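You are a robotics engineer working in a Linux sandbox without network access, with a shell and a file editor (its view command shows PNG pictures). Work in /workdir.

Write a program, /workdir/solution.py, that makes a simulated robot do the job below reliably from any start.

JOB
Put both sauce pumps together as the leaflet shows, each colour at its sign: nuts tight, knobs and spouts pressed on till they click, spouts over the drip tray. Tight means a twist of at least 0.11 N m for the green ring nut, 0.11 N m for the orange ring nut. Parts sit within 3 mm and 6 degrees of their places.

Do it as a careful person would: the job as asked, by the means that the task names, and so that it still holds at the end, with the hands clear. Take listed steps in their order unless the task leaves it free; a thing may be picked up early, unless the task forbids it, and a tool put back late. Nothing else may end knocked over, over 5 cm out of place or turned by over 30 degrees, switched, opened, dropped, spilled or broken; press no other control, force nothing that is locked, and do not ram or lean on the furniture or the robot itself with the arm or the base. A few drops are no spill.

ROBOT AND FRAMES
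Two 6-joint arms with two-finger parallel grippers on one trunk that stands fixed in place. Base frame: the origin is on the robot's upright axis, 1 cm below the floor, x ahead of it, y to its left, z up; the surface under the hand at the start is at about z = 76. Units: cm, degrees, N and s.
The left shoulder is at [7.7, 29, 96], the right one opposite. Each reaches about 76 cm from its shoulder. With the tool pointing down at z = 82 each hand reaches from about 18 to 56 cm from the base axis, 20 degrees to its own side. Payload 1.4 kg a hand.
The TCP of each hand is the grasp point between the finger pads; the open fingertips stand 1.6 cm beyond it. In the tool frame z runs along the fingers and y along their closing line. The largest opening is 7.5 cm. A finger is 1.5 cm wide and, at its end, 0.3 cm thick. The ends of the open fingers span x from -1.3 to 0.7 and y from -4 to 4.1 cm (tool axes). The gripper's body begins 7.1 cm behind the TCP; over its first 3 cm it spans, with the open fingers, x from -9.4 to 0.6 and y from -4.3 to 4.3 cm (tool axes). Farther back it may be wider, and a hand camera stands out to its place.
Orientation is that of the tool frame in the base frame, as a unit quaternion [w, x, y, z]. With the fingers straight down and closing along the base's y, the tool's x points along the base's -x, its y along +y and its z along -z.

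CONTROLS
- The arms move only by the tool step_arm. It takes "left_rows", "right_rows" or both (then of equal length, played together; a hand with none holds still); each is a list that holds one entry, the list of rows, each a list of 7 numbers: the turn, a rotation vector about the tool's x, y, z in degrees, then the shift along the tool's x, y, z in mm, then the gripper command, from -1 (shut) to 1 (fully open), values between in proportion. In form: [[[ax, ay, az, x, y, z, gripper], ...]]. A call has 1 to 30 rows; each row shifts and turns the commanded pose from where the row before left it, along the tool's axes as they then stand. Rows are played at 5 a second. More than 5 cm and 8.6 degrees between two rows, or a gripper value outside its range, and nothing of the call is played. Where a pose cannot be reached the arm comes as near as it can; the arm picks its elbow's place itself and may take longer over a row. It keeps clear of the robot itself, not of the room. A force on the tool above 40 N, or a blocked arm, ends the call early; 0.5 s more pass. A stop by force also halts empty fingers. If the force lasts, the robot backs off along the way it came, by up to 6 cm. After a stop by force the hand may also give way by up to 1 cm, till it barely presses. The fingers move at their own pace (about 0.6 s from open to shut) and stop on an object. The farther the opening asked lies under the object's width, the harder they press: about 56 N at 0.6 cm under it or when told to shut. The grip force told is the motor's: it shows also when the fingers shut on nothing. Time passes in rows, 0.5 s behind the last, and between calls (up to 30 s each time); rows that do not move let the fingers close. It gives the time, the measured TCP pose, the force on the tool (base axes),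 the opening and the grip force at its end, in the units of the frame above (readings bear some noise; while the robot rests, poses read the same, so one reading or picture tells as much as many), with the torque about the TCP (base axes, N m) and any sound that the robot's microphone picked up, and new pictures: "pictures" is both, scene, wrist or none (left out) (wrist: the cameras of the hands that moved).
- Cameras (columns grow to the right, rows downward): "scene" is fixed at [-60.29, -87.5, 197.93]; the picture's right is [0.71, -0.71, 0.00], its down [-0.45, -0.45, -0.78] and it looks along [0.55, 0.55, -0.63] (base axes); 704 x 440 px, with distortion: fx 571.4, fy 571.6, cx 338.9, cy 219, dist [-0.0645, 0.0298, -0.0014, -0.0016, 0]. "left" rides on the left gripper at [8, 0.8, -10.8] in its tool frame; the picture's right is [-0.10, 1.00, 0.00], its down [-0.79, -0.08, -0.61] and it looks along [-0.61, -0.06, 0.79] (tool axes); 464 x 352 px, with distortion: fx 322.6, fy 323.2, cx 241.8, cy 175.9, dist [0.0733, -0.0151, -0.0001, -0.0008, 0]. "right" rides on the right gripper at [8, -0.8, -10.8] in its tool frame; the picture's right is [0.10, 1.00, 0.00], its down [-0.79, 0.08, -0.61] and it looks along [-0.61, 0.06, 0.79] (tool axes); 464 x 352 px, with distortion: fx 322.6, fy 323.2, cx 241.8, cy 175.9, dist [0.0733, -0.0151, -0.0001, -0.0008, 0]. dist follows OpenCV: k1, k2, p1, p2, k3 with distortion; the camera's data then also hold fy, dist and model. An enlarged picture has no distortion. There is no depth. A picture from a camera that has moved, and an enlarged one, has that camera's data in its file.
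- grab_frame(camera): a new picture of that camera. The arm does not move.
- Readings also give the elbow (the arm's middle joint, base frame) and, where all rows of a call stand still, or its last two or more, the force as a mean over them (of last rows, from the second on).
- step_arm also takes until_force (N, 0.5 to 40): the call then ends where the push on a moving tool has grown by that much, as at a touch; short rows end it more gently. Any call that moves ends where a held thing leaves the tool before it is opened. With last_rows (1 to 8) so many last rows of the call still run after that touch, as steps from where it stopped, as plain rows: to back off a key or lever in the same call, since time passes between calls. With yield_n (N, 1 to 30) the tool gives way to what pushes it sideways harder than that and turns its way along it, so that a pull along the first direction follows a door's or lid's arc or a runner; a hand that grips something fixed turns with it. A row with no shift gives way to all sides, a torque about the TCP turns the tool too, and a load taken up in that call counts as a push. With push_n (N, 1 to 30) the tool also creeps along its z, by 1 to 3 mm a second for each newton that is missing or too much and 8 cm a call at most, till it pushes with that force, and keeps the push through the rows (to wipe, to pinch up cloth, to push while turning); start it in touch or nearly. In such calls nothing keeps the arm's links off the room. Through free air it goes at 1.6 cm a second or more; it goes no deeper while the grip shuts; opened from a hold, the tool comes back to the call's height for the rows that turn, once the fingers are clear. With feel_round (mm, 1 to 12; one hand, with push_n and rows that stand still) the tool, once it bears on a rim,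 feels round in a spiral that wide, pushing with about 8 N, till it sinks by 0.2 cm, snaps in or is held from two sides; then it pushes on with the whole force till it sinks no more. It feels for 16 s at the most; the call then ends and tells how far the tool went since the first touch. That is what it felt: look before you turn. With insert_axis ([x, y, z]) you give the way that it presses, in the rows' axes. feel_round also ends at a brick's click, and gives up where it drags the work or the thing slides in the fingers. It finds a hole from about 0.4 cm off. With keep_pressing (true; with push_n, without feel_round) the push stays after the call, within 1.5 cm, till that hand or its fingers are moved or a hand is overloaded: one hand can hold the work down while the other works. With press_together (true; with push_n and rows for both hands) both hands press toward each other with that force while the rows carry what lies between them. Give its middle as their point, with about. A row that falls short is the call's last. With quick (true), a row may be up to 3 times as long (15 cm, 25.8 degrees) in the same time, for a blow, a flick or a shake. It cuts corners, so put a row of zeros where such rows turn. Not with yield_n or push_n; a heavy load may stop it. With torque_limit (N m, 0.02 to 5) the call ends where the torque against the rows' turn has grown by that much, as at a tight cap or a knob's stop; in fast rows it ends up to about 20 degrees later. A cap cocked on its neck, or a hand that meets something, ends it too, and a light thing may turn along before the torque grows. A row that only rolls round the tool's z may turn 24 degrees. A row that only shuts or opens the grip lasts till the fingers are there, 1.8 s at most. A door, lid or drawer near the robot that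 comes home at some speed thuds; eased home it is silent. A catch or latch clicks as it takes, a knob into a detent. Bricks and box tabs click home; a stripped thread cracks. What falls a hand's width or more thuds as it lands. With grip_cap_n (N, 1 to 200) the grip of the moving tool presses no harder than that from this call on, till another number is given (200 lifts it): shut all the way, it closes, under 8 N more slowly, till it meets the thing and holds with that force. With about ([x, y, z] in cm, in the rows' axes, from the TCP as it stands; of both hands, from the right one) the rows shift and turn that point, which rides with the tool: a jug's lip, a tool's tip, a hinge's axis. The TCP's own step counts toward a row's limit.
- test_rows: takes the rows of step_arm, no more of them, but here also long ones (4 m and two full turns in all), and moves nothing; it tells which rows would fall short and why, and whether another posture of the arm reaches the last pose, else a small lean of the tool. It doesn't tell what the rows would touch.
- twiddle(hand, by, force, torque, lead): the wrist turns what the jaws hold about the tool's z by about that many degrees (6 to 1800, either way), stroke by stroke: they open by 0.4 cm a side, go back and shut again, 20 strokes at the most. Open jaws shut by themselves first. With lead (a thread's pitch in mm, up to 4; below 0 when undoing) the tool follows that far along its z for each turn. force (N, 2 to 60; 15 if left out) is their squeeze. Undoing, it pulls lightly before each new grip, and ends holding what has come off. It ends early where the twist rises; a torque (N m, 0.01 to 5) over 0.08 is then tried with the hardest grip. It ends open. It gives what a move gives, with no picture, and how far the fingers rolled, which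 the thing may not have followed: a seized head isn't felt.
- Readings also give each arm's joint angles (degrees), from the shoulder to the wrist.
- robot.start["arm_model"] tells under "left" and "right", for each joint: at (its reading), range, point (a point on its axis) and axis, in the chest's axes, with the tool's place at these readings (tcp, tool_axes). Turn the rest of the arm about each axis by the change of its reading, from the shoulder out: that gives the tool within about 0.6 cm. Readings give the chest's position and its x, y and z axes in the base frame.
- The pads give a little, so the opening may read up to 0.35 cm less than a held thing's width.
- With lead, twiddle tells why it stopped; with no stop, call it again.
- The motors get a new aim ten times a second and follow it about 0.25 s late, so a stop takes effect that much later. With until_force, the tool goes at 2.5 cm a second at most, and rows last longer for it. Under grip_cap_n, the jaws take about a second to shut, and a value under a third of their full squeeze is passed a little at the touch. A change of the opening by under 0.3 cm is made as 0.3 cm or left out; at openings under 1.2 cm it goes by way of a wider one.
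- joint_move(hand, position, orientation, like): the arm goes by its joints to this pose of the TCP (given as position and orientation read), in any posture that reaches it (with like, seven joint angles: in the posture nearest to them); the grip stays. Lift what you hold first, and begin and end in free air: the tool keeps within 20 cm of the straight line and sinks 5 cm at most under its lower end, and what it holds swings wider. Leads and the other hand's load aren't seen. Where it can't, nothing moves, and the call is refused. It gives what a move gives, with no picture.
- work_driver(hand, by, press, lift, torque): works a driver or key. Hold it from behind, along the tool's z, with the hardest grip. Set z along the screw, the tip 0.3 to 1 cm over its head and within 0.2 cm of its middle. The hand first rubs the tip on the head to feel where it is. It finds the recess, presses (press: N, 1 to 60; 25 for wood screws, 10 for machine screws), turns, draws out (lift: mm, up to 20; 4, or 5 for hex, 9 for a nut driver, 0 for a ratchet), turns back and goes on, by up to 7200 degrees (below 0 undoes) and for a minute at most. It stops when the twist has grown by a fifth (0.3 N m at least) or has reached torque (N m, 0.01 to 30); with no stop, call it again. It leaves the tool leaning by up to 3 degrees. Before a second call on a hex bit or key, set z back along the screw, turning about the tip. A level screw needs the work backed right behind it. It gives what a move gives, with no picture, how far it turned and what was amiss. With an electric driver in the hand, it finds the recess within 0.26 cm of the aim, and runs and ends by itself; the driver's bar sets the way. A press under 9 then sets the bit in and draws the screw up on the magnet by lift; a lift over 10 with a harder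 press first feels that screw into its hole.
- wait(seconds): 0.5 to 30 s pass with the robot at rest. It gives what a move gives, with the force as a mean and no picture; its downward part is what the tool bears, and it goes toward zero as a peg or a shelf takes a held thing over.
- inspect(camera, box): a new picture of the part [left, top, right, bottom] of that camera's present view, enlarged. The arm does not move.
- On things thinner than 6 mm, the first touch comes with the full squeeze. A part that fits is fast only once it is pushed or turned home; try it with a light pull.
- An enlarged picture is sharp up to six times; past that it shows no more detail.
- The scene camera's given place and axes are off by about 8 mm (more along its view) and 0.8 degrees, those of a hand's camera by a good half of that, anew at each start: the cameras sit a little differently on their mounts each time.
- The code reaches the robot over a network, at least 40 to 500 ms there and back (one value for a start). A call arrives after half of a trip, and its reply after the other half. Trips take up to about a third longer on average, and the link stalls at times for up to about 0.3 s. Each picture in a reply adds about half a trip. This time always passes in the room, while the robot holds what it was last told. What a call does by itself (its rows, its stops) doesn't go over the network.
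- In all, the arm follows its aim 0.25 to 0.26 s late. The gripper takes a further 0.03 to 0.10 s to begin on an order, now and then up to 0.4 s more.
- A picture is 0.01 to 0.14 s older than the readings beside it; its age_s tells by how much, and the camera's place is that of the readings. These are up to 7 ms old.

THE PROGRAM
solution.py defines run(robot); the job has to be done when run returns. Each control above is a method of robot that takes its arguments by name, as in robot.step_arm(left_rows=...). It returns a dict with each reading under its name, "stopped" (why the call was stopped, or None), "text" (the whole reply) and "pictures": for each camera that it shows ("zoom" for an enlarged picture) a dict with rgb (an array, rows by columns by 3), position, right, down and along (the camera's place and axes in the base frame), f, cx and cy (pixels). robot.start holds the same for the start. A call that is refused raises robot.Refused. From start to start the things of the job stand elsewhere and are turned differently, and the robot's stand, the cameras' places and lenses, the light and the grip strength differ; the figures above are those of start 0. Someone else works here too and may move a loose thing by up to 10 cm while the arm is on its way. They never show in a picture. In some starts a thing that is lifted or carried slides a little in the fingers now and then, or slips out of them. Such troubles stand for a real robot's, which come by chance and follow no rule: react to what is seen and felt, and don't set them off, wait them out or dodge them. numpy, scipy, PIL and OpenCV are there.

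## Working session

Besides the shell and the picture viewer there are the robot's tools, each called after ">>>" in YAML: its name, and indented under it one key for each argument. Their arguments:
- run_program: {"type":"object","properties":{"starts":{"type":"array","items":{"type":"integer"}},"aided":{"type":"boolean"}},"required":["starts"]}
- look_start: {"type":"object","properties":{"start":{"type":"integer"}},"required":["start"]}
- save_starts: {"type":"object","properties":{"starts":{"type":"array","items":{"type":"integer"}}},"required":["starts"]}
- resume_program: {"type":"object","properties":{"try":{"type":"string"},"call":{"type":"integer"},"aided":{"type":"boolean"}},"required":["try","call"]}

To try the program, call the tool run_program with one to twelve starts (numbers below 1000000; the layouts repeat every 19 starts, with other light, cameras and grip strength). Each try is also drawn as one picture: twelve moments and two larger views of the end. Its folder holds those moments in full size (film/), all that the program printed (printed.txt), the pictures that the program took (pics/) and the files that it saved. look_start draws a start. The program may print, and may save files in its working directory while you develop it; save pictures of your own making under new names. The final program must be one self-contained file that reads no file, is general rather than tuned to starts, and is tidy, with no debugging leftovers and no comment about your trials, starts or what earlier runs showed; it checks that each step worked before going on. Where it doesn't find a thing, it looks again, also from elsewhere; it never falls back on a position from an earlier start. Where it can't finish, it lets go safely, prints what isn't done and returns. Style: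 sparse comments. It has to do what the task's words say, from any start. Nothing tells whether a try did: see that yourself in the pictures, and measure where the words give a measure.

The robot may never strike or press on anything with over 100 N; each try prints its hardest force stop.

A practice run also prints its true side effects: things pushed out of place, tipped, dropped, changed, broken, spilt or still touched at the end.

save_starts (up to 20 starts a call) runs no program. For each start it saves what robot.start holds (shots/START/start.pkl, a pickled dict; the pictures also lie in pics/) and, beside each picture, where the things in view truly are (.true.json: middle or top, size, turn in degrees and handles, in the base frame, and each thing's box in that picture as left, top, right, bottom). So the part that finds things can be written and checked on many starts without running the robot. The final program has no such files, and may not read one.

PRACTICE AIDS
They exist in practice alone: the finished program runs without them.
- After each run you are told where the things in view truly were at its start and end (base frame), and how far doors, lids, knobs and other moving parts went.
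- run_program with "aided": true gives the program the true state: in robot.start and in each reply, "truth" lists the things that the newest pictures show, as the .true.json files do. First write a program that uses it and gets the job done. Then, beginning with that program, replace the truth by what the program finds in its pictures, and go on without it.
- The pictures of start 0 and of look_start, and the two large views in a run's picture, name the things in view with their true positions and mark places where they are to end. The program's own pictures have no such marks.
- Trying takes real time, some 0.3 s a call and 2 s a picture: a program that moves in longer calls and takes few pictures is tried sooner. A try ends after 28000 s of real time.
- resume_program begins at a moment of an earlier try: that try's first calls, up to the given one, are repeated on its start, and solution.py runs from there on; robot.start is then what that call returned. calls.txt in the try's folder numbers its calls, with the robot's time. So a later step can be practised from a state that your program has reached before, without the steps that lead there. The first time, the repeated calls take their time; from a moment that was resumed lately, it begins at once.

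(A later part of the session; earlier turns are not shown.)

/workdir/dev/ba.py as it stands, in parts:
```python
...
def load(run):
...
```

```bash
cd /workdir && cat dev/shapes_fit.py && cat dev/ba.py && cat dev/base0.py
```

```text
G0=dict(pl_z=0.6,dr_x0=-9.35,dr_x1=-3.7,dr_y=8.5,dr_z=1.3,s_x0=-8.75,s_x1=-4.25,s_p=1.06,s_w=0.18,s_z=1.33,pk_x=3.1,pk_y=4.6,pk_a=6.45,pk_b=3.25,pk_t=0.3,pk_z=4.6,sg_b=3.0,sg_z0=2.1,sg_z1=4.05,sg_x=-3.35,
 j_a=6.0,j_b=2.8,j_t=0.3,j_c=0.3,j_z0=0.0,j_z=8.5,
 l_a=6.1,l_b=2.9,l_z0=0.7,l_z1=1.4,l_hx=2.2,l_hr=1.65,l_sx=-4.0,l_sr=1.15,l_si=0.62,l_sz=2.8,l_r0=2.15,l_r1=2.5,l_ry=2.0,l_rz=1.7,
 b_r=1.48,b_nr=1.5,b_ri=1.25,b_f=2.0,b_z0=7.95,b_z1=8.4,b_z=9.7,
 p_r=1.12,p_h=1.0,p_rr=0.5,p_z=8.5,p_rt=0.33,p_zc=8.3,
 n_r=1.93,n_z0=0.,c_z0=0.,k_z0=0.,t_z0=0.,n_zi=1.7,c_zi=1.6,b_zi=9.7,l_szi=2.8,l_hz=1.5,sp_z=3.95,n_z=1.7,n_ri=0.6,c_r=1.1,c_ri=0.62,c_z=1.6,k_r=1.7,k_z=1.6,k_top=2.4,sp_r=1.08,
 o_r=0.58,o_z=5.45,o_l=5.0,o_b=0.9,o_nr=0.72,o_nz1=4.2,o_nz0=3.0,o_nzm=3.6,o_nr0=0.45,
 t_x0=-14.2,t_x1=20.9,t_y0=-11.0,t_y1=13.8,t_z=0.8,t_br=2.0,t_bi=1.68,t_bz=1.0,t_by=-6.8,t_pr=1.6,t_pi=1.28,t_pz=0.8,t_ox=2.6,t_oy=10.2,t_or=1.02,t_oz=2.3,t_ax=-9.0,t_ay=-7.3,t_ar=0.95,t_ai=0.68,t_az=0.25)
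class NS:
    def __init__(s,d): s.__dict__.update(d)
def make(kind,G):
    g=NS(G); s=Shape()
    if kind=='station':
        s=Shape(0.3)
        s.box(-10.1,10.1,-9.2,9.2,0,g.pl_z)
        s.box(g.dr_x0,g.dr_x1,-g.dr_y,g.dr_y,g.pl_z,min(g.dr_z,g.s_z)); s.line((g.dr_x1,-8,g.dr_z),(g.dr_x1,8,g.dr_z))
        for i in range(-7,8):
            y=i*g.s_p
            for d in(-g.s_w,g.s_w): s.add(np.linspace([g.s_x0+.5,y+d,g.s_z],[g.s_x1-.5,y+d,g.s_z],4),X)
        for x in (g.s_x0,g.s_x1): s.add(np.array([[x,i*g.s_p,g.s_z] for i in range(-7,8)]),Y)
        for y in(-g.pk_y,g.pk_y):
            r=(g.pk_x-g.pk_a,g.pk_x+g.pk_a,y-g.pk_b,y+g.pk_b)
            s.walls(*r,g.pl_z,g.pk_z,g.pk_t); s.frame(*r,g.pk_z,0.3); s.posts(*r,g.pl_z,g.pk_z,0.4); s.frame(*r,g.pl_z,0.3)
            c=[[g.sg_x,y-g.sg_b,g.sg_z0],[g.sg_x,y+g.sg_b,g.sg_z0],[g.sg_x,y+g.sg_b,g.sg_z1],[g.sg_x,y-g.sg_b,g.sg_z1]]
            for i in range(4): s.line(c[i-1],c[i],0.2)
    if kind in('trayL','trayR'):
        m=1 if kind=='trayL' else -1; s=Shape(0.6)
        r=(g.t_x0,g.t_x1,*sorted([m*g.t_y0,m*g.t_y1]))
        s.frame(*r,g.t_z,2); s.walls(*r,-0.5,g.t_z,0.4)
        for x,y,ro,ri,z in [(0,g.t_by,g.t_br,g.t_bi,g.t_bz),(0,0,g.t_pr,g.t_pi,g.t_pz),(g.t_ox,g.t_oy,g.t_or,0,g.t_oz),(g.t_ax,g.t_ay,g.t_ar,g.t_ai,g.t_az)]:
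            s.cylinder(ro,0,z,x,m*y,z>0.5); s.circle(ro,z,x,m*y)
            if z>.5: s.circle(ro,g.t_z0,x,m*y)
            if ri: s.circle(ri,z,x,m*y)
    if kind=='jar':
        s=Shape(0.25); r=(-g.j_a,g.j_a,-g.j_b,g.j_b)
        [s.box(*sorted([m*g.j_a,m*(g.j_a-g.j_t)]),-g.j_b+.2,g.j_b-.2,0,g.j_z) or s.box(-g.j_a+.2,g.j_a-.2,*sorted([m*g.j_b,m*(g.j_b-g.j_t)]),0,g.j_z) for m in(1,-1)]; s.frame(*r,g.j_z,0.4); s.frame(*r,g.j_z0,0.5); s.frame(-g.j_a+g.j_t,g.j_a-g.j_t,-g.j_b+g.j_t,g.j_b-g.j_t,g.j_z,0.3); [s.limbs(s.spread(c,c+g.j_z*Z,.4),Z,g.j_c) for c in corners(-g.j_a+g.j_c,g.j_a-g.j_c,-g.j_b+g.j_c,g.j_b-g.j_c,0)]
    if kind=='lid':
        r=(-g.l_a,g.l_a,-g.l_b,g.l_b)
        s.box(*r,g.l_z0,g.l_z1); s.frame(*r,g.l_z0); s.frame(*r,g.l_z1); s.posts(*r,g.l_z0,g.l_z1)
        s.circle(g.l_hr,g.l_hz,g.l_hx); s.cylinder(g.l_sr,g.l_z1,g.l_sz,g.l_sx); s.circle(g.l_sr,g.l_z1,g.l_sx); s.circle(g.l_sr,g.l_sz,g.l_sx); s.circle(g.l_si,g.l_szi,g.l_sx)
        for m in(-1,1):
            a,b=sorted([g.l_hx+m*g.l_r0,g.l_hx+m*g.l_r1]); s.box(a,b,-g.l_ry,g.l_ry,g.l_z1,g.l_rz)
            for x in(a,b):
                for z in(g.l_z1,g.l_rz): s.line((x,-g.l_ry,z),(x,g.l_ry,z))
    if kind=='barrel':
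        r=(-g.b_f,g.b_f,-g.b_f,g.b_f)
        s.cylinder(g.b_r,0.3,g.b_z0); s.box(*r,g.b_z0,g.b_z1); s.frame(*r,g.b_z0); s.frame(*r,g.b_z1)
        s.cylinder(g.b_nr,g.b_z1,g.b_z); s.circle(g.b_nr,g.b_z1); s.circle(g.b_nr,g.b_z); s.circle(g.b_ri,g.b_zi)
    if kind=='piston':
        s.cylinder(g.p_r,0.2,g.p_h); s.circle(g.p_r,g.p_h); s.cylinder(g.p_rr,g.p_h+.3,g.p_zc); s.circle(g.p_rt,g.p_z); s.circle(g.p_rr,g.p_zc); s.cone(g.p_rr,g.p_zc,g.p_rt,g.p_z,outline=False)
    if kind=='nut':
        s.cylinder(g.n_r,0,g.n_z); s.circle(g.n_r,g.n_z0); s.circle(g.n_r,g.n_z); s.circle(g.n_ri,g.n_zi)
    if kind=='collar':
        s.cylinder(g.c_r,0,g.c_z); s.circle(g.c_r,g.c_z0); s.circle(g.c_r,g.c_z); s.circle(g.c_ri,g.c_zi)
    if kind=='knob':
        s.cylinder(g.k_r,0,g.k_z); s.circle(g.k_r,g.k_z0); s.circle(g.k_r,g.k_z)
        h=g.k_top-g.k_z; R=(g.k_r**2+h*h)/2/h; a=np.linspace(0.1,0.95,12)*np.arcsin(g.k_r/R)
        s.limbs(np.outer(g.k_top-R+R*np.cos(a),Z),Z,R*np.sin(a),1/np.tan(a))
        s.solids.append(Solid(np.vstack([ring(R*np.sin(b),g.k_top-R+R*np.cos(b),16) for b in np.array([.2,.6,1])*np.arcsin(g.k_r/R)])))
    if kind=='spring':
        s.cylinder(g.sp_r,0,4.0,outline=False); s.circle(g.sp_r,g.sp_z)
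    if kind=='ball': s=Sphere(0.8)
    if kind=='spout':
        s.cylinder(g.o_r,0.3,g.o_z-g.o_b)
        s.limbs(s.spread((-g.o_b,0,g.o_z),(-g.o_l+g.o_b,0,g.o_z),0),X,g.o_r)
        s.solids.append(Solid(np.r_[ring(g.o_r,-.4,12,g.o_z),ring(g.o_r,-g.o_l+.4,12,g.o_z)][:,::-1]))
        a=np.linspace(0.1,np.pi/2-.1,8)
        for x,m in((-g.o_b,1),(-g.o_l+g.o_b,-1)):
            s.limbs(np.c_[x+m*g.o_b*np.cos(a),0*a,g.o_z-g.o_b+g.o_b*np.sin(a)],np.c_[-m*np.sin(a),0*a,np.cos(a)],g.o_r)
        s.cylinder(g.o_r,g.o_nz1,g.o_z-.4,-g.o_l,outline=False); s.cylinder(g.o_r,g.o_z-g.o_b,g.o_z-.4,outline=False)
        s.cylinder(g.o_nr,g.o_nzm,g.o_nz1,-g.o_l); s.circle(g.o_nr,g.o_nz1,-g.o_l); s.cone(g.o_nr0,g.o_nz0,g.o_nr,g.o_nzm,-g.o_l); s.circle(g.o_nr0,g.o_nz0,-g.o_l)
    return s
def hand_solids(w):
    out=[]
    for m in(1,-1):
        def sec(x0,x1,t,z): return corners(x0,x1,m*w/2,m*(w/2+t),z)
        out.append(Solid(np.r_[sec(-0.7,0.65,0.3,1.6),sec(-4.8,0.75,1.45,-3.0),sec(-5,0.8,2.2,-5.7)]))
        out.append(Solid(np.r_[sec(-4.8,-4.7,1.45,-3.0),sec(-8.9,-4.7,2.2,-5.2),sec(-8.9,0.8,2.2,-5.8)]))
    out.append(Solid(np.r_[corners(-9.4,0.7,-4.3,4.3,-5.7),corners(-9.4,0.7,-4.3,4.3,-7.6)]))
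    return out
import pickle,sys,json,glob
from PIL import Image
exec(open('/workdir/src/a_geometry.py').read()); exec(open('/workdir/dev/shapes_fit.py').read())
np.set_printoptions(precision=2,suppress=True,linewidth=200)
def quatT(p,q): return pose(p,Rotation.from_quat([*q[1:],q[0]]).as_matrix())
class Pic:
    def __init__(s,rgb,d):
        s.rgb=rgb; s.f=d['f']; s.c=np.array([d['cx'],d['cy']])
        U,_,V=np.linalg.svd(np.array([d['right'],d['down'],d['along']]).T); s.T0=pose(d['position'],U@V)
        im=rgb.astype(np.float32)
        ch=im@np.array([[.33,.34,.33],[.9,-.9,0],[.3,.3,-.6]],np.float32).T
        ch=cv2.GaussianBlur(ch,(0,0),0.7); lev=cv2.GaussianBlur(ch[...,0],(0,0),8)[...,None]+30
        s.gx=cv2.Scharr(ch,-1,1,0)/32/lev; s.gy=cv2.Scharr(ch,-1,0,1)/32/lev
    def proj(s,v): return v[:,:2]/v[:,2:]*s.f+s.c
    def profile(s,u,n,R):
        t=np.c_[-n[:,1],n[:,0]]; d=np.arange(-R,R+.01,0.5); a=0;b=0
        for o in(-1.5,0,1.5):
            m=(u[:,None]+o*t[:,None]+d[None,:,None]*n[:,None]).astype(np.float32)
            gx=cv2.remap(s.gx,m,None,cv2.INTER_CUBIC); gy=cv2.remap(s.gy,m,None,cv2.INTER_CUBIC)
            a=a+gx*n[:,0,None,None]+gy*n[:,1,None,None]; b=b+gx*t[:,0,None,None]+gy*t[:,1,None,None]
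        return d,norm(a)/3,norm(b)/3
    def match(s,u,n,R,sig):
        d,a,b=s.profile(u,n,R)
        pk=(a[:,1:-1]>a[:,:-2])&(a[:,1:-1]>=a[:,2:])&(a[:,1:-1]>0.012)&(b[:,1:-1]<0.45*a[:,1:-1])
        sc=pk*np.minimum(a[:,1:-1],0.06)**0.7*np.exp(-d[1:-1]**2/2/sig**2)
        k=sc.argmax(1)+1; i=np.arange(len(u))
        off=0.5*(a[i,k-1]-a[i,k+1])/(a[i,k-1]-2*a[i,k]+a[i,k+1]-1e-12)
        return d[k]+0.5*np.clip(off,-1,1),(sc.max(1)>0)*np.minimum(a[i,k]/0.04,1)
def visible(pic,C,objs,shapes,hand,gap=3):
    out={}
    for k,(kind,T) in objs.items():
        eye=apply(inv(T),C[:3,3]); P,t,ok=shapes[kind].edges(eye)
        W=apply(T,P); v=apply(inv(C),W); u=pic.proj(v); H,Wd=pic.rgb.shape[:2]
        ok=ok&(v[:,2]>2)&(u[:,0]>4)&(u[:,0]<Wd-5)&(u[:,1]>4)&(u[:,1]<H-5)
        i=np.nonzero(ok)[0]
        if not len(i): continue
        _,j=np.unique(np.c_[(u[i]//gap),shapes[kind].samples[i,9]],axis=0,return_index=True); i=np.sort(i[j])
        for k2,(kind2,T2) in objs.items():
            I=inv(T2); e=apply(I,C[:3,3])
            for so in shapes[kind2].solids:
                if len(i): i=i[~so.hides(e,apply(I,W[i]),-0.04 if k2==k or kind2.startswith('tray') else 0.06)]
        if hand:
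            I=inv(C@hand[0]); e=apply(I,C[:3,3])
            for so in hand[1]:
                if len(i): i=i[~so.hides(e,apply(I,W[i]),0.45)]
        if len(i): out[k]=i
    return out
def geo(pic,C,T,shape,i,fs=1):
    P,t,_=shape.edges(apply(inv(T),C[:3,3])); M=inv(C)@T
    v=apply(M,P[i]); tv=t[i]@M[:3,:3].T
    u=v[:,:2]/v[:,2:]*pic.f*fs+pic.c; d=unit(tv[:,:2]-v[:,:2]/v[:,2:]*tv[:,2:]); n=np.c_[d[:,1],-d[:,0]]
    g=np.c_[n,-(n*v[:,:2]).sum(1)/v[:,2]]*pic.f*fs/v[:,2:]
    go=g@M[:3,:3]
    return u,n,-np.c_[g,np.cross(v,g)],np.c_[go,np.cross(P[i],go)]
def draw(pic,C,objs,shapes,hand,fs=1,S=1):
    im=cv2.resize(pic.rgb,None,fx=S,fy=S,interpolation=cv2.INTER_CUBIC)
    for k,i in visible(pic,C,objs,shapes,hand).items():
        u,n,_,_=geo(pic,C,objs[k][1],shapes[objs[k][0]],i,fs)
        for p in (u+.5)*S-.5: cv2.circle(im,(int(p[0]*16),int(p[1]*16)),12,(255,0,255),-1,cv2.LINE_AA,4)
    if hand:
        for so in hand[1][:1]+hand[1][2:3]:
            v=apply(hand[0],so.points); u=cv2.convexHull((pic.proj(v[v[:,2]>1])*S).astype(np.int32)); cv2.polylines(im,[u],True,(0,255,255))
    return im
def load(run):
    L=pickle.load(open(run+'/log.pkl','rb')); V={}
    for s in L['shots']:
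        if s['cam']=='scene': continue
        p=Pic(np.array(Image.open(f"{run}/s_{s['tag']}.png")),s['pic']); p.tag=s['tag']; h=s['cam']
        tool=quatT(s['state'][h+'_position'],s['state'][h+'_orientation'])
        v=V.setdefault(s['tag'].split('_')[0],dict(C=p.T0.copy(),C0=p.T0,pics=[],h=h,state=s['state'],cmd=s['cmd'][h],tool=tool,hand=(inv(p.T0)@tool,hand_solids(s['state'][h+'_gripper_width']))))
        v['pics'].append(p)
    return L,V
def fitcam(v,objs,shapes,search=40):
    pic=v['pics'][0]; C0=v['C'].copy(); best=None
    vis=visible(pic,C0,objs,shapes,v['hand'],5)
    gs=[geo(pic,C0,objs[k][1],shapes[objs[k][0]],i) for k,i in vis.items()]
    u=np.vstack([g[0] for g in gs]); n=np.vstack([g[1] for g in gs])
    maps=[]
    for a in np.arange(8)*np.pi/8:
        m=norm(pic.gx*np.cos(a)+pic.gy*np.sin(a))-1.5*norm(-pic.gx*np.sin(a)+pic.gy*np.cos(a)); m=np.clip(m/0.05,0,1).astype(np.float32)
        maps.append(np.pad(cv2.GaussianBlur(m,(0,0),1.5)-cv2.GaussianBlur(m,(0,0),8),search))
    b=np.round(np.arctan2(n[:,1],n[:,0])/(np.pi/8)).astype(int)%8; acc=0
    for (x,y),k in zip(np.round(u).astype(int),b): acc=acc+maps[k][y:y+2*search+1,x:x+2*search+1]
    pk=np.argwhere(acc==cv2.dilate(acc,np.ones((7,7)))); pk=sorted(pk,key=lambda p:-acc[tuple(p)])[:3]
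    for y,x in pk:
        C=nudged(C0,np.array([0,0,0,(y-search)/pic.f,-(x-search)/pic.f,0])*0.92)
        for sig in(6,5,4,3,2.5,2,1.5,1.2):
            if sig in(6,3): vis=visible(pic,C,objs,shapes,v['hand'],5)
            gs=[geo(pic,C,objs[k][1],shapes[objs[k][0]],i) for k,i in vis.items()]
            u,n,J=[np.vstack([g[j] for g in gs]) for j in range(3)]
            r,w0=pic.match(u,n,2.5*sig,sig); d=np.zeros(6); Pi=np.diag(1/np.array([1,1,1,.06,.06,.04])**2)*sig**2*4
            for it in range(3):
                w=w0/(1+((r-J@d)/(sig*.5))**2); d=np.linalg.solve(J.T@(J*w[:,None])+Pi,J.T@(w*r)+Pi@between(C,C0))
            C=nudged(C,d)
        if best is None or w.mean()>best[0]: best=(w.mean(),C)
    v['C']=best[1]; return best[0]
def truth_objs(truth):
    objs={}
    st=[t for t in truth if t['name']=='sauce station'][0]
    for t in truth:
        kind=t['name'].split()[-1]; T=pose([*t['centre'][:2],t['foot_top_z'][0]])@turn(Z,t['yaw']+90)
        k=kind+('' if kind=='station' else 'L' if kind+'L' not in objs else 'R'); objs[k]=(kind,T)
    for s,m in(('L',1),('R',-1)):
        T=objs['piston'+s][1]; objs['tray'+s]=('tray'+s,T.copy())
        for kind,x,y in(('knob',-3.5,5.3),('nut',-9,9.8),('spout',2.6,10.2)):
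            objs.setdefault(kind+s,(kind,T@shift(x,m*y)))
    return objs
KNOWN='j_a j_b j_z l_a l_b l_sz b_f b_z p_z n_z c_r c_z k_r k_top pk_z t_by'.split()
def bundle(V,objs,G,sigs,obj0=None):
    names=list(G); ok=list(objs); vk=list(V); obj0=obj0 or dict(objs); fs={'left':1.,'right':1.,'scene':1.}
    oc=6*len(vk); gc=oc+3*len(ok); fc=gc+len(names); N=fc+3
    for sig in sigs:
        shapes={k:make(k,G) for k,_ in objs.values()}; dep={k:[] for k in shapes}
        pre=dict(station=('pl','dr','s','pk','sg'),trayL=('t',),trayR=('t',),jar=('j',),lid=('l',),barrel=('b',),piston=('p',),nut=('n',),collar=('c',),knob=('k',),spring=('sp',),spout=('o',),ball=())
        for k in shapes:
            for j,nm in enumerate(names):
                if nm.split('_')[0] in pre[k]:
                    for e in(1e-4,-1e-4):
                        s2=make(k,{**G,nm:G[nm]+e})
                        if s2.samples.shape==shapes[k].samples.shape: dep[k].append((j,s2,e)); break
        H=np.zeros((N,N)); b=np.zeros(N); res=[]
        for iv,v in enumerate(V.values()):
            for pic in v['pics']:
                f=fs[v['h']]
                for k,i in visible(pic,v['C'],objs,shapes,v['hand']).items():
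                    kind,T=objs[k]; u,n,Jc,Jo=geo(pic,v['C'],T,shapes[kind],i,f)
                    sg=sig*max(1,(pic.f/norm(v['C'][:3,3]-T[:3,3])/14)**(0.8 if sig>1.3 else 0.3))
                    r,w=pic.match(u,n,np.ceil(2.5*sg),sg); w=w/(1+(r/(sg*.5))**2); res.append(r[w>0])
                    Jg=[((geo(pic,v['C'],T,s2,i,f)[0]-u)*n).sum(1)/e for j,s2,e in dep[kind]]
                    J=np.c_[Jc,Jo[:,[0,1,5]],np.array(Jg).reshape(-1,len(i)).T,((u-pic.c)*n).sum(1)]
                    idx=np.r_[6*iv+np.arange(6),oc+3*ok.index(k)+np.arange(3),[gc+j for j,_,_ in dep[kind]],fc+list(fs).index(v['h'])].astype(int)
                    w=w*0.5
                    H[np.ix_(idx,idx)]+=J.T@(J*w[:,None]); b[idx]+=J.T@(w*r)
            idx=6*iv+np.arange(6); P=1/np.array([1,1,1,.05,.05,.05])**2; H[idx,idx]+=P; b[idx]+=P*between(v['C'],v['C0'])
        for io,k in enumerate(ok):
            idx=oc+3*io+np.arange(3); P=1/np.array([.04,.04,.008] if not k.startswith(('knob','spout','nutR')) else [.5,.5,.05])**2; H[idx,idx]+=P; b[idx]+=P*between(objs[k][1],obj0[k][1])[[0,1,5]]
        for j,nm in enumerate(names):
            P=1/(0.02 if nm in KNOWN else 0.1)**2; H[gc+j,gc+j]+=P; b[gc+j]+=P*(G0[nm]-G[nm])
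        for j,h in enumerate(fs): H[fc+j,fc+j]+=1e4; b[fc+j]+=1e4*(1-fs[h])
        d=np.linalg.solve(H,b)*1.3
        for iv,v in enumerate(V.values()): v['C']=nudged(v['C'],d[6*iv:6*iv+6])
        for io,k in enumerate(ok): e=d[oc+3*io:][:3]; objs[k]=(objs[k][0],nudged(objs[k][1],[e[0],e[1],0,0,0,e[2]]))
        for j,nm in enumerate(names): G[nm]+=d[gc+j]
        for j,h in enumerate(fs): fs[h]+=d[fc+j]
        res=np.concatenate(res); print(sig,len(res),np.median(abs(res)).round(3),{h:round(f,4) for h,f in fs.items()},flush=True)
    return fs
import numpy as np, pickle, time, os
from PIL import Image
from scipy.spatial.transform import Rotation as Rot
np.set_printoptions(precision=2,suppress=True,linewidth=200)
DOWN=np.diag([-1.,1,-1])
def quatR(q): return Rot.from_quat([q[1],q[2],q[3],q[0]]).as_matrix()
def rv(v): return Rot.from_rotvec(v,degrees=True).as_matrix()
def logR(R): return Rot.from_matrix(R).as_rotvec(degrees=True)
def ori(yaw=0,pitch=0,roll=0): return rv([0,0,yaw])@rv([0,-pitch,0])@rv([roll,0,0])@DOWN
class Bot:
    def __init__(s,robot):
        s.r=robot; s.last=robot.start; s.log=[]; s.shots=[]
        s.cmd={h:s.pose(h) for h in('left','right')}; s.g={h:1. for h in s.cmd}
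    def pose(s,h): return np.array(s.last[h+'_position']),quatR(s.last[h+'_orientation'])
    def call(s,name,**k):
        r=getattr(s.r,name)(**k)
        if 'left_position' in r or 'right_position' in r: s.last={**s.last,**r}
        s.log.append((name,k,{a:b for a,b in r.items() if a!='pictures'}))
        return r
    def rows(s,h,p,R,step=3.,ang=7.,g=None,hold=0):
        p0,R0=s.cmd[h]
        if R is None: R=R0
        if g is not None: s.g[h]=g
        p=np.array(p,float)
        w=logR(R0.T@R); n=int(max(1,np.ceil(np.linalg.norm(p-p0)/step),np.ceil(np.linalg.norm(w)/ang)))
        out=[];Rc=R0
        for i in range(n):
            out.append([*map(float,w/n),*map(float,Rc.T@(p-p0)/n*10),s.g[h]]); Rc=Rc@rv(w/n)
        s.cmd[h]=(p,R)
        return out+[[0,0,0,0,0,0,s.g[h]]]*hold
    def move(s,h,p,R=None,step=3.,ang=7.,g=None,hold=0,**k):
        rows=s.rows(h,p,R,step,ang,g,hold)
        for i in range(0,len(rows),30):
            r=s.call('step_arm',**{h+'_rows':[rows[i:i+30]]},**k)
            if r['stopped']: print('STOP',r['stopped']); break
        return r
    def show(s,h,tag=''):
        p,R=s.pose(h); print(tag,'t',s.last['time_s'],'cmd',s.cmd[h][0],'err',p-s.cmd[h][0],logR(R@s.cmd[h][1].T),'F',s.last[h+'_wrist_force'],s.last[h+'_wrist_torque'],'q',s.last[h+'_joint angles'],'w',s.last[h+'_gripper_width'])
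    def shot(s,cam,tag,box=None):
        r=s.call('grab_frame',camera=cam) if box is None else s.call('inspect',camera=cam,box=box)
        p=r['pictures'][cam if box is None else 'zoom']
        Image.fromarray(p['rgb']).save(f's_{tag}.png')
        s.shots.append(dict(tag=tag,cam=cam,pic={a:b for a,b in p.items() if a!='rgb'},state={a:b for a,b in s.last.items() if a not in('pictures','text')},truth=r.get('truth'),cmd=dict(s.cmd)))
        return p
    def save(s): pickle.dump(dict(log=s.log,shots=s.shots,start={a:b for a,b in s.r.start.items() if a!='pictures'}),open('log.pkl','wb'))
```

View /workdir/start0/pics/000_scene.png

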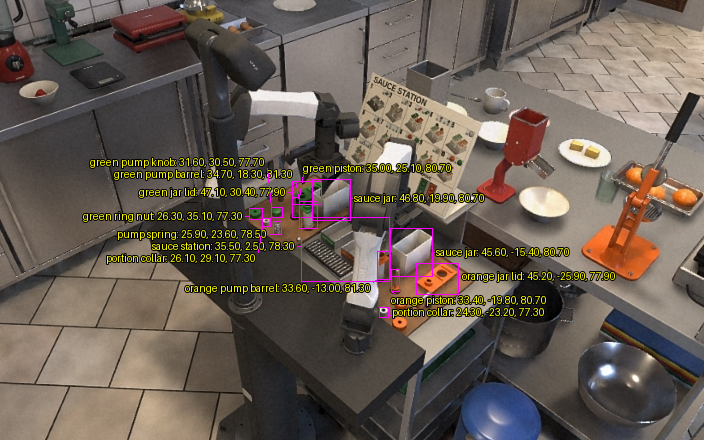

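```bash
cd /workdir && ls runs/004_start1 | head -120 | tr '\n' ' '; echo; ls runs/005_start1/pics | tr '\n' ' '; echo; ls runs/003_start1 | tr '\n' ' '; echo; ls runs/002_start1/pics | tr '\n' ' '; cat mont.py; cat dev/armfit.py; ls shots/1 shots/1/pics; cat shots/1/pics/*scene.true.json | head -60
```

```text
calls.txt film film.png log.pkl pics printed.txt s_01l_st.png s_02l_st.png s_03l_st.png s_04l_st.png s_05l_st.png s_06l_st.png s_07l_st.png s_08l_st.png s_09l_tray.png s_10l_tray.png s_11l_tray.png s_12l_tray.png s_13l_tray.png s_14l_tray.png s_15l_tray.png s_16l_tray.png s_17l_jar.png s_17l_jar_z0.png s_18l_lid.png s_18l_lid_z0.png s_19l_lid.png s_19l_lid_z0.png s_20l_barrel.png s_20l_barrel_z0.png s_21l_barrel.png s_21l_barrel_z0.png s_22l_barrel.png s_22l_barrel_z0.png s_23l_piston.png s_23l_piston_z0.png s_24l_piston.png s_24l_piston_z0.png s_25l_piston.png s_25l_piston_z0.png s_26l_spout.png s_26l_spout_z0.png s_27l_spout.png s_27l_spout_z0.png s_28l_spout.png s_28l_spout_z0.png s_29l_small.png s_29l_small_z0.png s_30l_small.png s_30l_small_z0.png s_31l_small.png s_31l_small_z0.png s_32l_spring.png s_32l_spring_z0.png s_33l_spring.png s_33l_spring_z0.png s_34l_spring.png s_34l_spring_z0.png s_35r_st.png s_36r_st.png s_37r_st.png s_38r_st.png s_39r_st.png s_40r_tray.png s_41r_tray.png s_42r_tray.png s_43r_tray.png s_44r_tray.png s_45r_tray.png solution.py 
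000_left.json 000_left.png 000_right.json 000_right.png 000_scene.json 000_scene.png 003_zoom.json 003_zoom.png 004_zoom.json 004_zoom.png 005_zoom.json 005_zoom.png 006_zoom.json 006_zoom.png 009_zoom.json 009_zoom.png 010_zoom.json 010_zoom.png 011_zoom.json 011_zoom.png 012_zoom.json 012_zoom.png 014_zoom.json 014_zoom.png 015_zoom.json 015_zoom.png 016_zoom.json 016_zoom.png 017_zoom.json 017_zoom.png 020_zoom.json 020_zoom.png 021_zoom.json 021_zoom.png 022_zoom.json 022_zoom.png 023_zoom.json 023_zoom.png 026_zoom.json 026_zoom.png 027_zoom.json 027_zoom.png 028_zoom.json 028_zoom.png 029_zoom.json 029_zoom.png 
calls.txt film film.png log.pkl pics printed.txt s_grip0.png s_grip1.png s_grip2.png s_grip3.png s_grip4.png s_grip5.png s_half.png s_open.png s_openz.png s_openz2.png s_shut.png solution.py 
000_left.json 000_left.png 000_right.json 000_right.png 000_scene.json 000_scene.png 001_zoom.json 001_zoom.png 002_zoom.json 002_zoom.png 003_zoom.json 003_zoom.png 004_zoom.json 004_zoom.png 005_zoom.json 005_zoom.png 006_zoom.json 006_zoom.png 007_zoom.json 007_zoom.png 008_zoom.json 008_zoom.png 009_zoom.json 009_zoom.png 010_zoom.json 010_zoom.png 011_zoom.json 011_zoom.png import sys
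from PIL import Image, ImageDraw
def mont(files,cols,out='/tmp/m.png',scale=1.0,label=True):
    ims=[Image.open(f).convert('RGB') for f in files]
    if scale!=1: ims=[i.resize((int(i.width*scale),int(i.height*scale)),Image.LANCZOS) for i in ims]
    W=max(i.width for i in ims);H=max(i.height for i in ims)
    rows=(len(ims)+cols-1)//cols
    m=Image.new('RGB',(W*cols,H*rows))
    d=ImageDraw.Draw(m)
    for k,im in enumerate(ims):
        m.paste(im,((k%cols)*W,(k//cols)*H))
        if label: d.text(((k%cols)*W+3,(k//cols)*H+2),files[k].split('/')[-1][:-4],fill=(255,255,0))
    m.save(out)
if __name__=='__main__':
    mont(sys.argv[3:],int(sys.argv[1]),scale=float(sys.argv[2]))
exec(open('/workdir/dev/ba.py').read())
Rot=Rotation
def logR(R): return Rot.from_matrix(R).as_rotvec(degrees=True)
exec(open('/workdir/dev/kin0.py').read())
def grav(K,q):
    p,R,P,A=K.fk(q,True)
    w=p+R@[-4.4,0,-16.63]
    ms=[(1,1.47,(P[1]+P[2])/2),(2,0.98,(P[2]+P[3])/2),(3,0.47,(P[3]+P[4])/2),(4,0.4,w+R@[0,0,3]),(5,0.75,w+R@[0,0,8])]
    return np.array([sum(A[j]@np.cross(c-P[j],[0,0,-9.81*m])/100 for k,m,c in ms if k>=j) for j in range(6)])
def rows(L,V,h):
    K=Kin(L['start'],h); D=[]
    for k,v in V.items():
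        if v['h']!=h: continue
        q0=np.array(v['state'][h+'_joint angles'])[J6]; q,_=K.ik(v['tool'][:3,3],v['tool'][:3,:3],q0); qc,_=K.ik(*v['cmd'],q0)
        p,R,P,A=K.fk(q,True); C0=v['C0']
        J=np.c_[np.cross(A,C0[:3,3]-P)@C0[:3,:3],A@C0[:3,:3]].T*np.pi/180
        D.append(dict(k=k,q=q,qc=qc,J=J,e=between(C0,v['C']),tau=grav(K,q)))
    return D
def fit(D,feat,verbose=False):
    S=np.array([1,1,1,57.3/2.5,57.3/2.5,57.3/2.5])
    A=np.vstack([S[:,None]*np.hstack([np.diag([1,1,1,1/57.3,1/57.3,1/57.3])*.4]+[d['J']*f(d) for f in feat]) for d in D]); y=np.concatenate([S*d['e'] for d in D]); w=np.ones(len(y))
    for i in range(8):
        x=np.linalg.solve(A.T@(A*w[:,None])+0.05**2*np.eye(A.shape[1]),A.T@(w*y)); r=(y-A@x).reshape(-1,6); w=np.repeat(1/(1+(norm(r)/0.25)**2),6)
    r=r*[1,1,1,2.5,2.5,2.5]
    print('med res',np.median(abs(r),0)*1.48); print(' mount',x[:6]*.4); print(x[6:].reshape(-1,6))
    if verbose:
        for d,e in zip(D,r): print(d['k'],e,'dq',np.linalg.solve(d['J'],e/[1,1,1,57.3,57.3,57.3]),'lag',d['qc']-d['q'],'tau',d['tau'][1:5])
shots/1:
pics
start.pkl

shots/1/pics:
000_left.json
000_left.png
000_left.true.json
000_right.json
000_right.png
000_right.true.json
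000_scene.json
000_scene.png
000_scene.true.json
{"time_s": 0.0, "things": [{"name": "sauce station", "centre": [45.5, 3.3, 77.1], "size": [18.4, 20.2, 4.6], "yaw": -94.0, "tilt": 0, "foot_top_z": [74.8, 79.4], "box": [276, 236, 419, 309]}, {"name": "sauce jar", "centre": [55.2, 20.5, 79.5], "size": [5.6, 12.0, 8.5], "yaw": -92.0, "tilt": 0, "foot_top_z": [75.3, 83.8], "box": [192, 241, 277, 318]}, {"name": "green jar lid", "centre": [55.6, 31.0, 76.7], "size": [5.8, 12.2, 2.8], "yaw": -92.0, "tilt": 0, "foot_top_z": [75.3, 78.1], "box": [140, 304, 230, 346]}, {"name": "green pump barrel", "centre": [43.1, 19.0, 80.1], "size": [4.0, 4.0, 9.7], "yaw": -92.0, "tilt": 0, "foot_top_z": [75.3, 85.0], "box": [289, 249, 328, 312]}, {"name": "valve ball", "centre": [32.3, 3.0, 75.6], "size": [1.6, 1.6, 1.6], "yaw": -157.0, "tilt": 0, "foot_top_z": [74.8, 76.4], "box": [412, 284, 422, 294]}, {"name": "pump spring", "centre": [34.3, 24.4, 77.3], "size": [2.2, 2.2, 4.0], "yaw": -92.0, "tilt": 0, "foot_top_z": [75.3, 79.3], "box": [338, 312, 355, 347]}, {"name": "green piston", "centre": [43.4, 25.8, 79.5], "size": [2.2, 2.2, 8.5], "yaw": -92.0, "tilt": 0, "foot_top_z": [75.3, 83.8], "box": [274, 274, 290, 331]}, {"name": "portion collar", "centre": [34.6, 29.9, 76.1], "size": [2.2, 2.2, 1.6], "yaw": -92.0, "tilt": 0, "foot_top_z": [75.3, 76.9], "box": [316, 345, 334, 366]}, {"name": "sauce jar", "centre": [53.8, -14.9, 79.5], "size": [5.6, 12.0, 8.5], "yaw": -94.0, "tilt": 0, "foot_top_z": [75.3, 83.8], "box": [315, 198, 380, 246]}, {"name": "orange jar lid", "centre": [53.2, -25.4, 76.7], "size": [5.8, 12.2, 2.8], "yaw": -94.0, "tilt": 0, "foot_top_z": [75.3, 78.1], "box": [379, 221, 389, 237]}, {"name": "orange pump barrel", "centre": [42.0, -12.2, 80.1], "size": [4.0, 4.0, 9.7],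 "yaw": -94.0, "tilt": 0, "foot_top_z": [75.3, 85.0], "box": [383, 205, 411, 253]}, {"name": "valve ball", "centre": [36.6, -10.7, 76.1], "size": [1.6, 1.6, 1.6], "yaw": -99.0, "tilt": 0, "foot_top_z": [75.3, 76.9], "box": [416, 254, 425, 262]}, {"name": "pump spring", "centre": [32.7, -16.6, 77.3], "size": [2.2, 2.2, 4.0], "yaw": -94.0, "tilt": 0, "foot_top_z": [75.3, 79.3], "box": [444, 235, 456, 258]}, {"name": "orange piston", "centre": [41.6, -19.0, 79.5], "size": [2.2, 2.2, 8.5], "yaw": -94.0, "tilt": 0, "foot_top_z": [75.3, 83.8], "box": [405, 205, 416, 244]}, {"name": "portion collar", "centre": [32.3, -22.1, 76.1], "size": [2.2, 2.2, 1.6], "yaw": -94.0, "tilt": 0, "foot_top_z": [75.3, 76.9], "box": [453, 240, 465, 250]}, {"name": "green ring nut", "centre": [34.8, 35.9, 76.1], "size": [4.0, 4.0, 1.7], "yaw": -92.0, "tilt": 0, "foot_top_z": [75.3, 77.0], "box": [280, 362, 316, 393]}]}
```

```bash
cd /workdir && sed -n '/^def run/,$p' solution.py | head -120
```

```text
def run(robot):
    b=Bot(robot)
    try: go(robot,b)
    finally: b.save()
    print(' '*3000)
def go(robot,b):
    h='left'; K=Kinematics(robot.start,h)
    st=np.array(robot.start['truth'][0]['centre']); zt=st[2]-2.3
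    b.move('right',[30,-30,100],ori(0,10))
    def cmdT(): return pose(*b.cmd[h])
    def play(Ts,**k):
        rows=[]
        for T in Ts:
            d=between(cmdT(),T); rows.append([*map(float,np.degrees(d[3:])),*map(float,d[:3]*10),b.g[h]]); b.cmd[h]=(T[:3,3],T[:3,:3])
        return b.call('step_arm',left_rows=[rows],**k)
    def rep(tag):
        T=pose(*b.pose(h)); q=K.joints(T); J=K.jacobian(q,pose(T[:3,3])); F=np.array(b.last['left_wrist_force']); M=np.array(b.last['left_wrist_torque'])
        print(tag,'p',T[:3,3],'e',T[:3,3]-cmdT()[:3,3],'lag',np.degrees(K.joints(cmdT())-q),'F',F,M,'tau',J.T@np.r_[F/100,M])
    rng=np.random.default_rng(1)
    for var,(run,n) in enumerate([(3.,3),(3.,8)]):
        E=[];Q=[];D=[]
        for i in range(6):
            T=tool_pose(np.array([50,8,zt+18])+rng.uniform(-.3,.3,3),-10+rng.uniform(-1,1),22+rng.uniform(-1,1))
            q=K.joints(T); dq=K.joints(shift(z=-1)@T)-q; sg=np.where(dq>=0,1,-1)
            qa=K.joints(shift(z=1.5)@T)-np.radians(run)*sg*[.4,1,1,.8,.7,.6]
            if i==0: print('dq/cm',np.degrees(dq),K.tool(qa)[:3,3]-T[:3,3])
            Ta=K.tool(qa); b.move(h,Ta[:3,3],Ta[:3,:3])
            play([K.tool(qa+(q-qa)*t) for t in np.linspace(0,1,n+1)[1:]])
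            Q.append(np.degrees(K.joints(pose(*b.pose(h)))-q)); E.append(b.pose(h)[0]-T[:3,3]); p0=b.pose(h)[0]
            if i>=3:
                s=[0.2,0.4,0.8][i-3]; out=[]
                for k in range(1,5):
                    play([shift(z=-s*k)@T]); out.append(b.pose(h)[0]-p0)
                print(s,*out)
        print('VAR',var,'mean',np.mean(Q,0),np.mean(E,0),'sd',np.std(Q,0),np.std(E,0))
    for lean,p in((0,[30,20,zt+0.5]),(30,[48,27.5,zt+.5])):
        p=np.array(p,float)
        if lean==0: p=np.array([38.5,41.5,zt])+[0,2,0]
        else: p=np.array([52,44,zt])
        b.move(h,p+[0,0,18],ori(0,lean),g=-1)
        b.move(h,p+[0,0,3.5],ori(0,lean)); rep('above')
        T=cmdT()
        for k in range(1,9):
            play([shift(z=-0.5*k-.5)@T]*4); rep(f'd{k}')
            if b.last['stopped'] or b.last['left_wrist_force'][2]>22: break
        b.move(h,p+[0,0,4],ori(0,lean)); rep('up')
        r=b.move(h,p+[0,0,-1],step=0.3,until_force=5); rep('until'); print(r['stopped'],[l for l in r['text'].split('\n') if not l.startswith(('left_','right_','chest'))])
        b.cmd[h]=b.pose(h); play([cmdT()]*3); rep('still')
        b.move(h,b.cmd[h][0]+[0,0,2],hold=3); rep('up2')
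        b.move(h,b.cmd[h][0]+[0,0,-1.5],hold=3); rep('dn')
        r=play([cmdT()]*15,push_n=12); rep('push'); print(r['stopped'],[l for l in r['text'].split('\n') if not l.startswith(('left_','right_','chest'))])
        b.cmd[h]=b.pose(h); play([cmdT()]*3); rep('still')
        b.move(h,b.cmd[h][0]+[0,0,4],hold=3); rep('up4')
        b.move(h,p+[0,0,18],ori(0,lean),g=-1)
```

```bash
cd /workdir/runs/004_start1 && python3 /workdir/mont.py 3 1 s_02l_st.png s_10l_tray.png s_13l_tray.png s_18l_lid.png s_21l_barrel.png s_24l_piston.png s_27l_spout.png s_30l_small.png s_33l_spring.png
```

```text
(no output)
```

View /tmp/m.png

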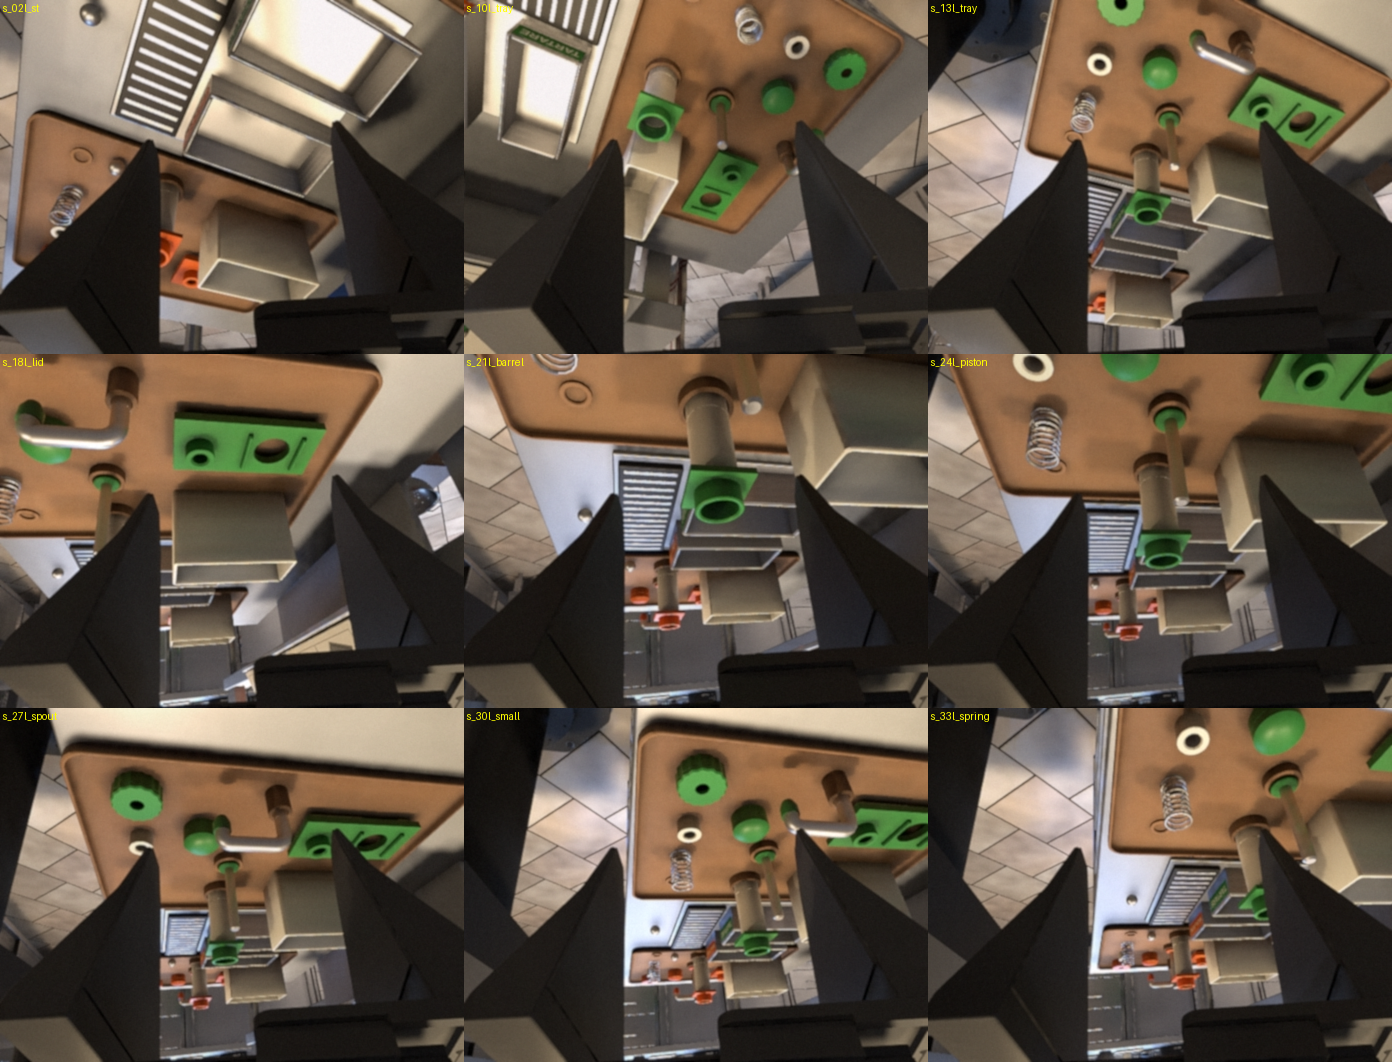

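```bash
cd /workdir/runs/002_start1/pics && python3 /workdir/mont.py 2 1 001_zoom.png 002_zoom.png 003_zoom.png 004_zoom.png 005_zoom.png 006_zoom.png
```

```text
(no output)
```

View /tmp/m.png

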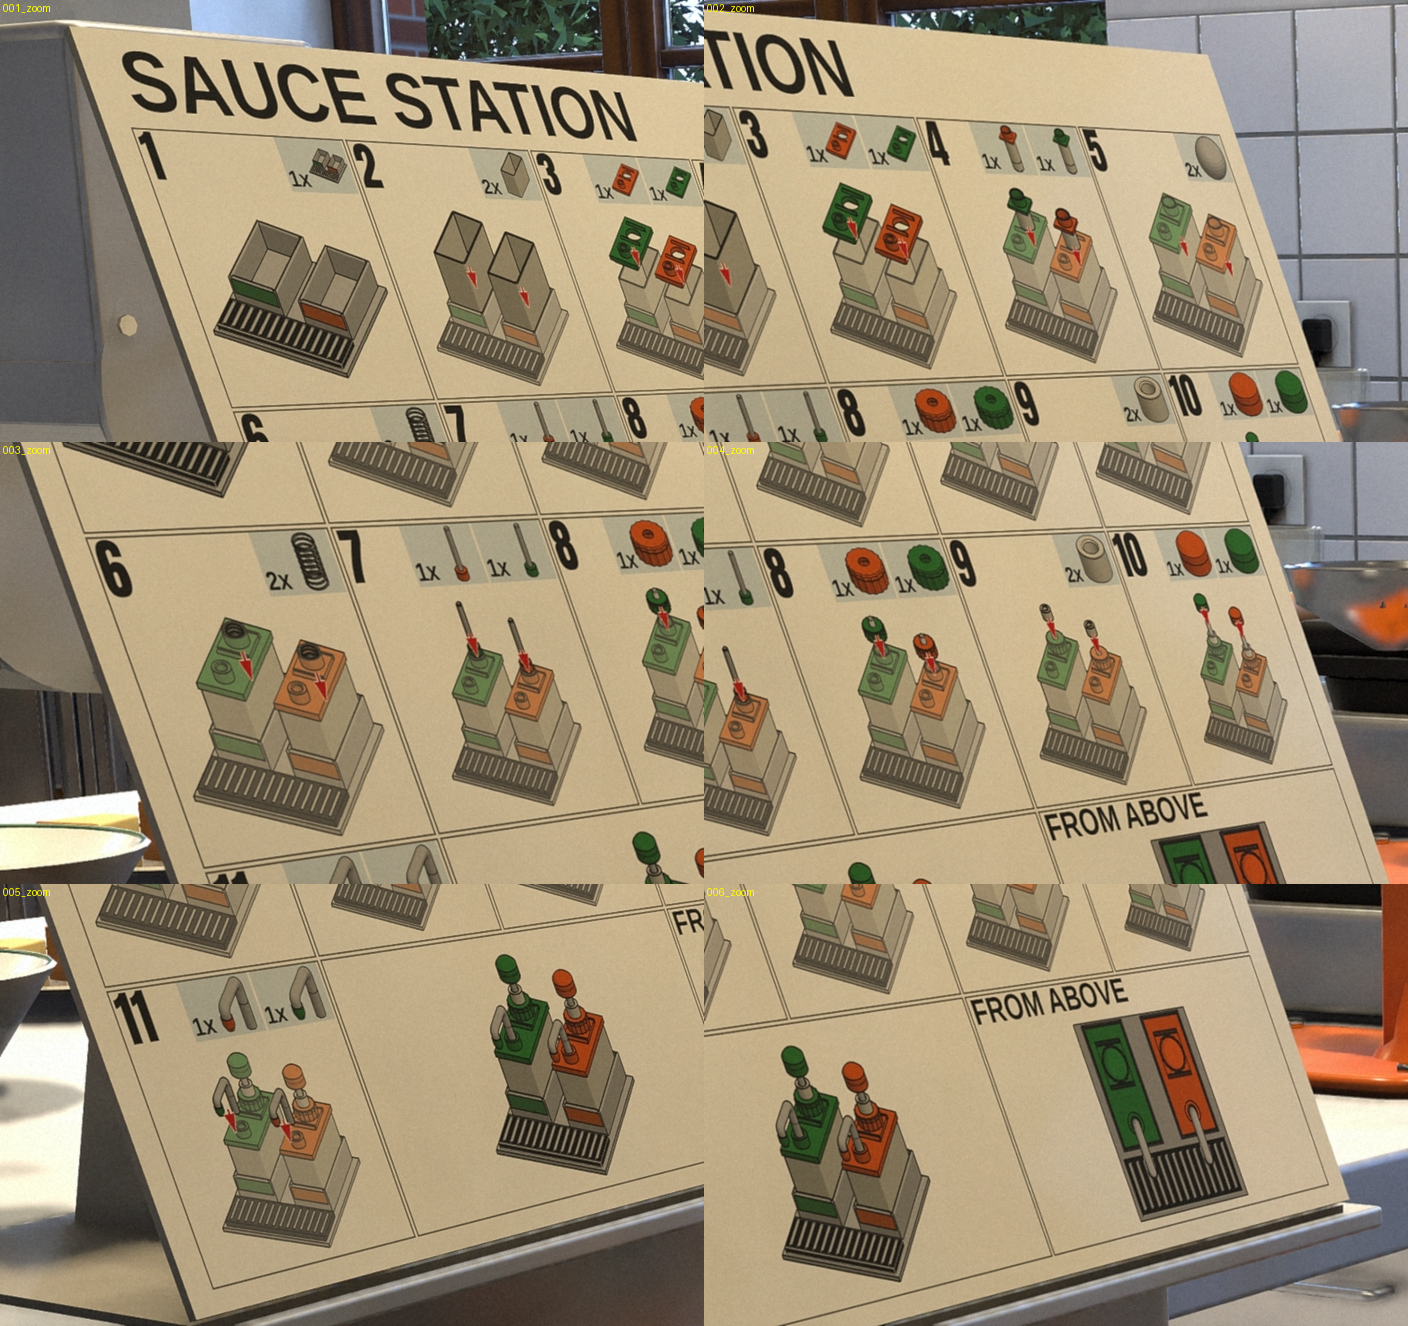

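```bash
cd /workdir/runs/004_start1 && python3 /workdir/mont.py 3 1 s_32l_spring_z0.png s_33l_spring_z0.png s_34l_spring_z0.png s_23l_piston_z0.png s_21l_barrel_z0.png s_29l_small_z0.png ../003_start1/s_open.png ../003_start1/s_half.png ../003_start1/s_shut.png; cd /workdir; python3 -c "
import pickle
d=pickle.load(open('dev/ba2.pkl','rb'))
G=d[0] if isinstance(d,(tuple,list)) else d['G']
print({k:round(float(v),2) for k,v in G.items()})"
```

```text
{'pl_z': 0.91, 'dr_x0': -9.35, 'dr_x1': -3.86, 'dr_y': 8.6, 'dr_z': 1.55, 's_x0': -9.23, 's_x1': -3.84, 's_p': 1.06, 's_w': 0.17, 's_z': 1.5, 'pk_x': 3.41, 'pk_y': 4.8, 'pk_a': 6.52, 'pk_b': 3.28, 'pk_t': 0.3, 'pk_z': 4.47, 'sg_b': 2.99, 'sg_z0': 2.27, 'sg_z1': 4.26, 'sg_x': -3.15, 'j_a': 5.96, 'j_b': 2.79, 'j_t': 0.29, 'j_c': 0.26, 'j_z0': 0.13, 'j_z': 8.49, 'l_a': 6.08, 'l_b': 2.9, 'l_z0': 0.74, 'l_z1': 1.51, 'l_hx': 2.1, 'l_hr': 1.5, 'l_sx': -3.99, 'l_sr': 1.18, 'l_si': 0.75, 'l_sz': 2.8, 'l_r0': 2.21, 'l_r1': 2.33, 'l_ry': 2.0, 'l_rz': 1.93, 'b_r': 1.51, 'b_nr': 1.49, 'b_ri': 1.17, 'b_f': 2.0, 'b_z0': 7.9, 'b_z1': 8.32, 'b_z': 9.67, 'p_r': 1.25, 'p_h': 1.07, 'p_rr': 0.5, 'p_z': 8.54, 'p_rt': 0.36, 'p_zc': 8.39, 'n_r': 1.95, 'n_z0': 0.09, 'c_z0': 0.09, 'k_z0': 0.24, 't_z0': 0.09, 'n_zi': 1.73, 'c_zi': 1.67, 'b_zi': 9.66, 'l_szi': 2.85, 'l_hz': 1.55, 'sp_z': 4.03, 'n_z': 1.64, 'n_ri': 0.53, 'c_r': 1.1, 'c_ri': 0.62, 'c_z': 1.63, 'k_r': 1.69, 'k_z': 1.94, 'k_top': 2.4, 'sp_r': 1.09, 'o_r': 0.58, 'o_z': 5.6, 'o_l': 5.0, 'o_b': 1.08, 'o_nr': 0.69, 'o_nz1': 4.62, 'o_nz0': 3.17, 'o_nzm': 3.76, 'o_nr0': 0.42, 't_x0': -13.98, 't_x1': 20.72, 't_y0': -11.24, 't_y1': 13.66, 't_z': 0.86, 't_br': 1.99, 't_bi': 1.64, 't_bz': 1.22, 't_by': -6.8, 't_pr': 1.59, 't_pi': 1.21, 't_pz': 1.02, 't_ox': 2.49, 't_oy': 10.4, 't_or': 1.01, 't_oz':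 2.39, 't_ax': -8.99, 't_ay': -7.3, 't_ar': 1.03, 't_ai': 0.71, 't_az': 0.33}
```

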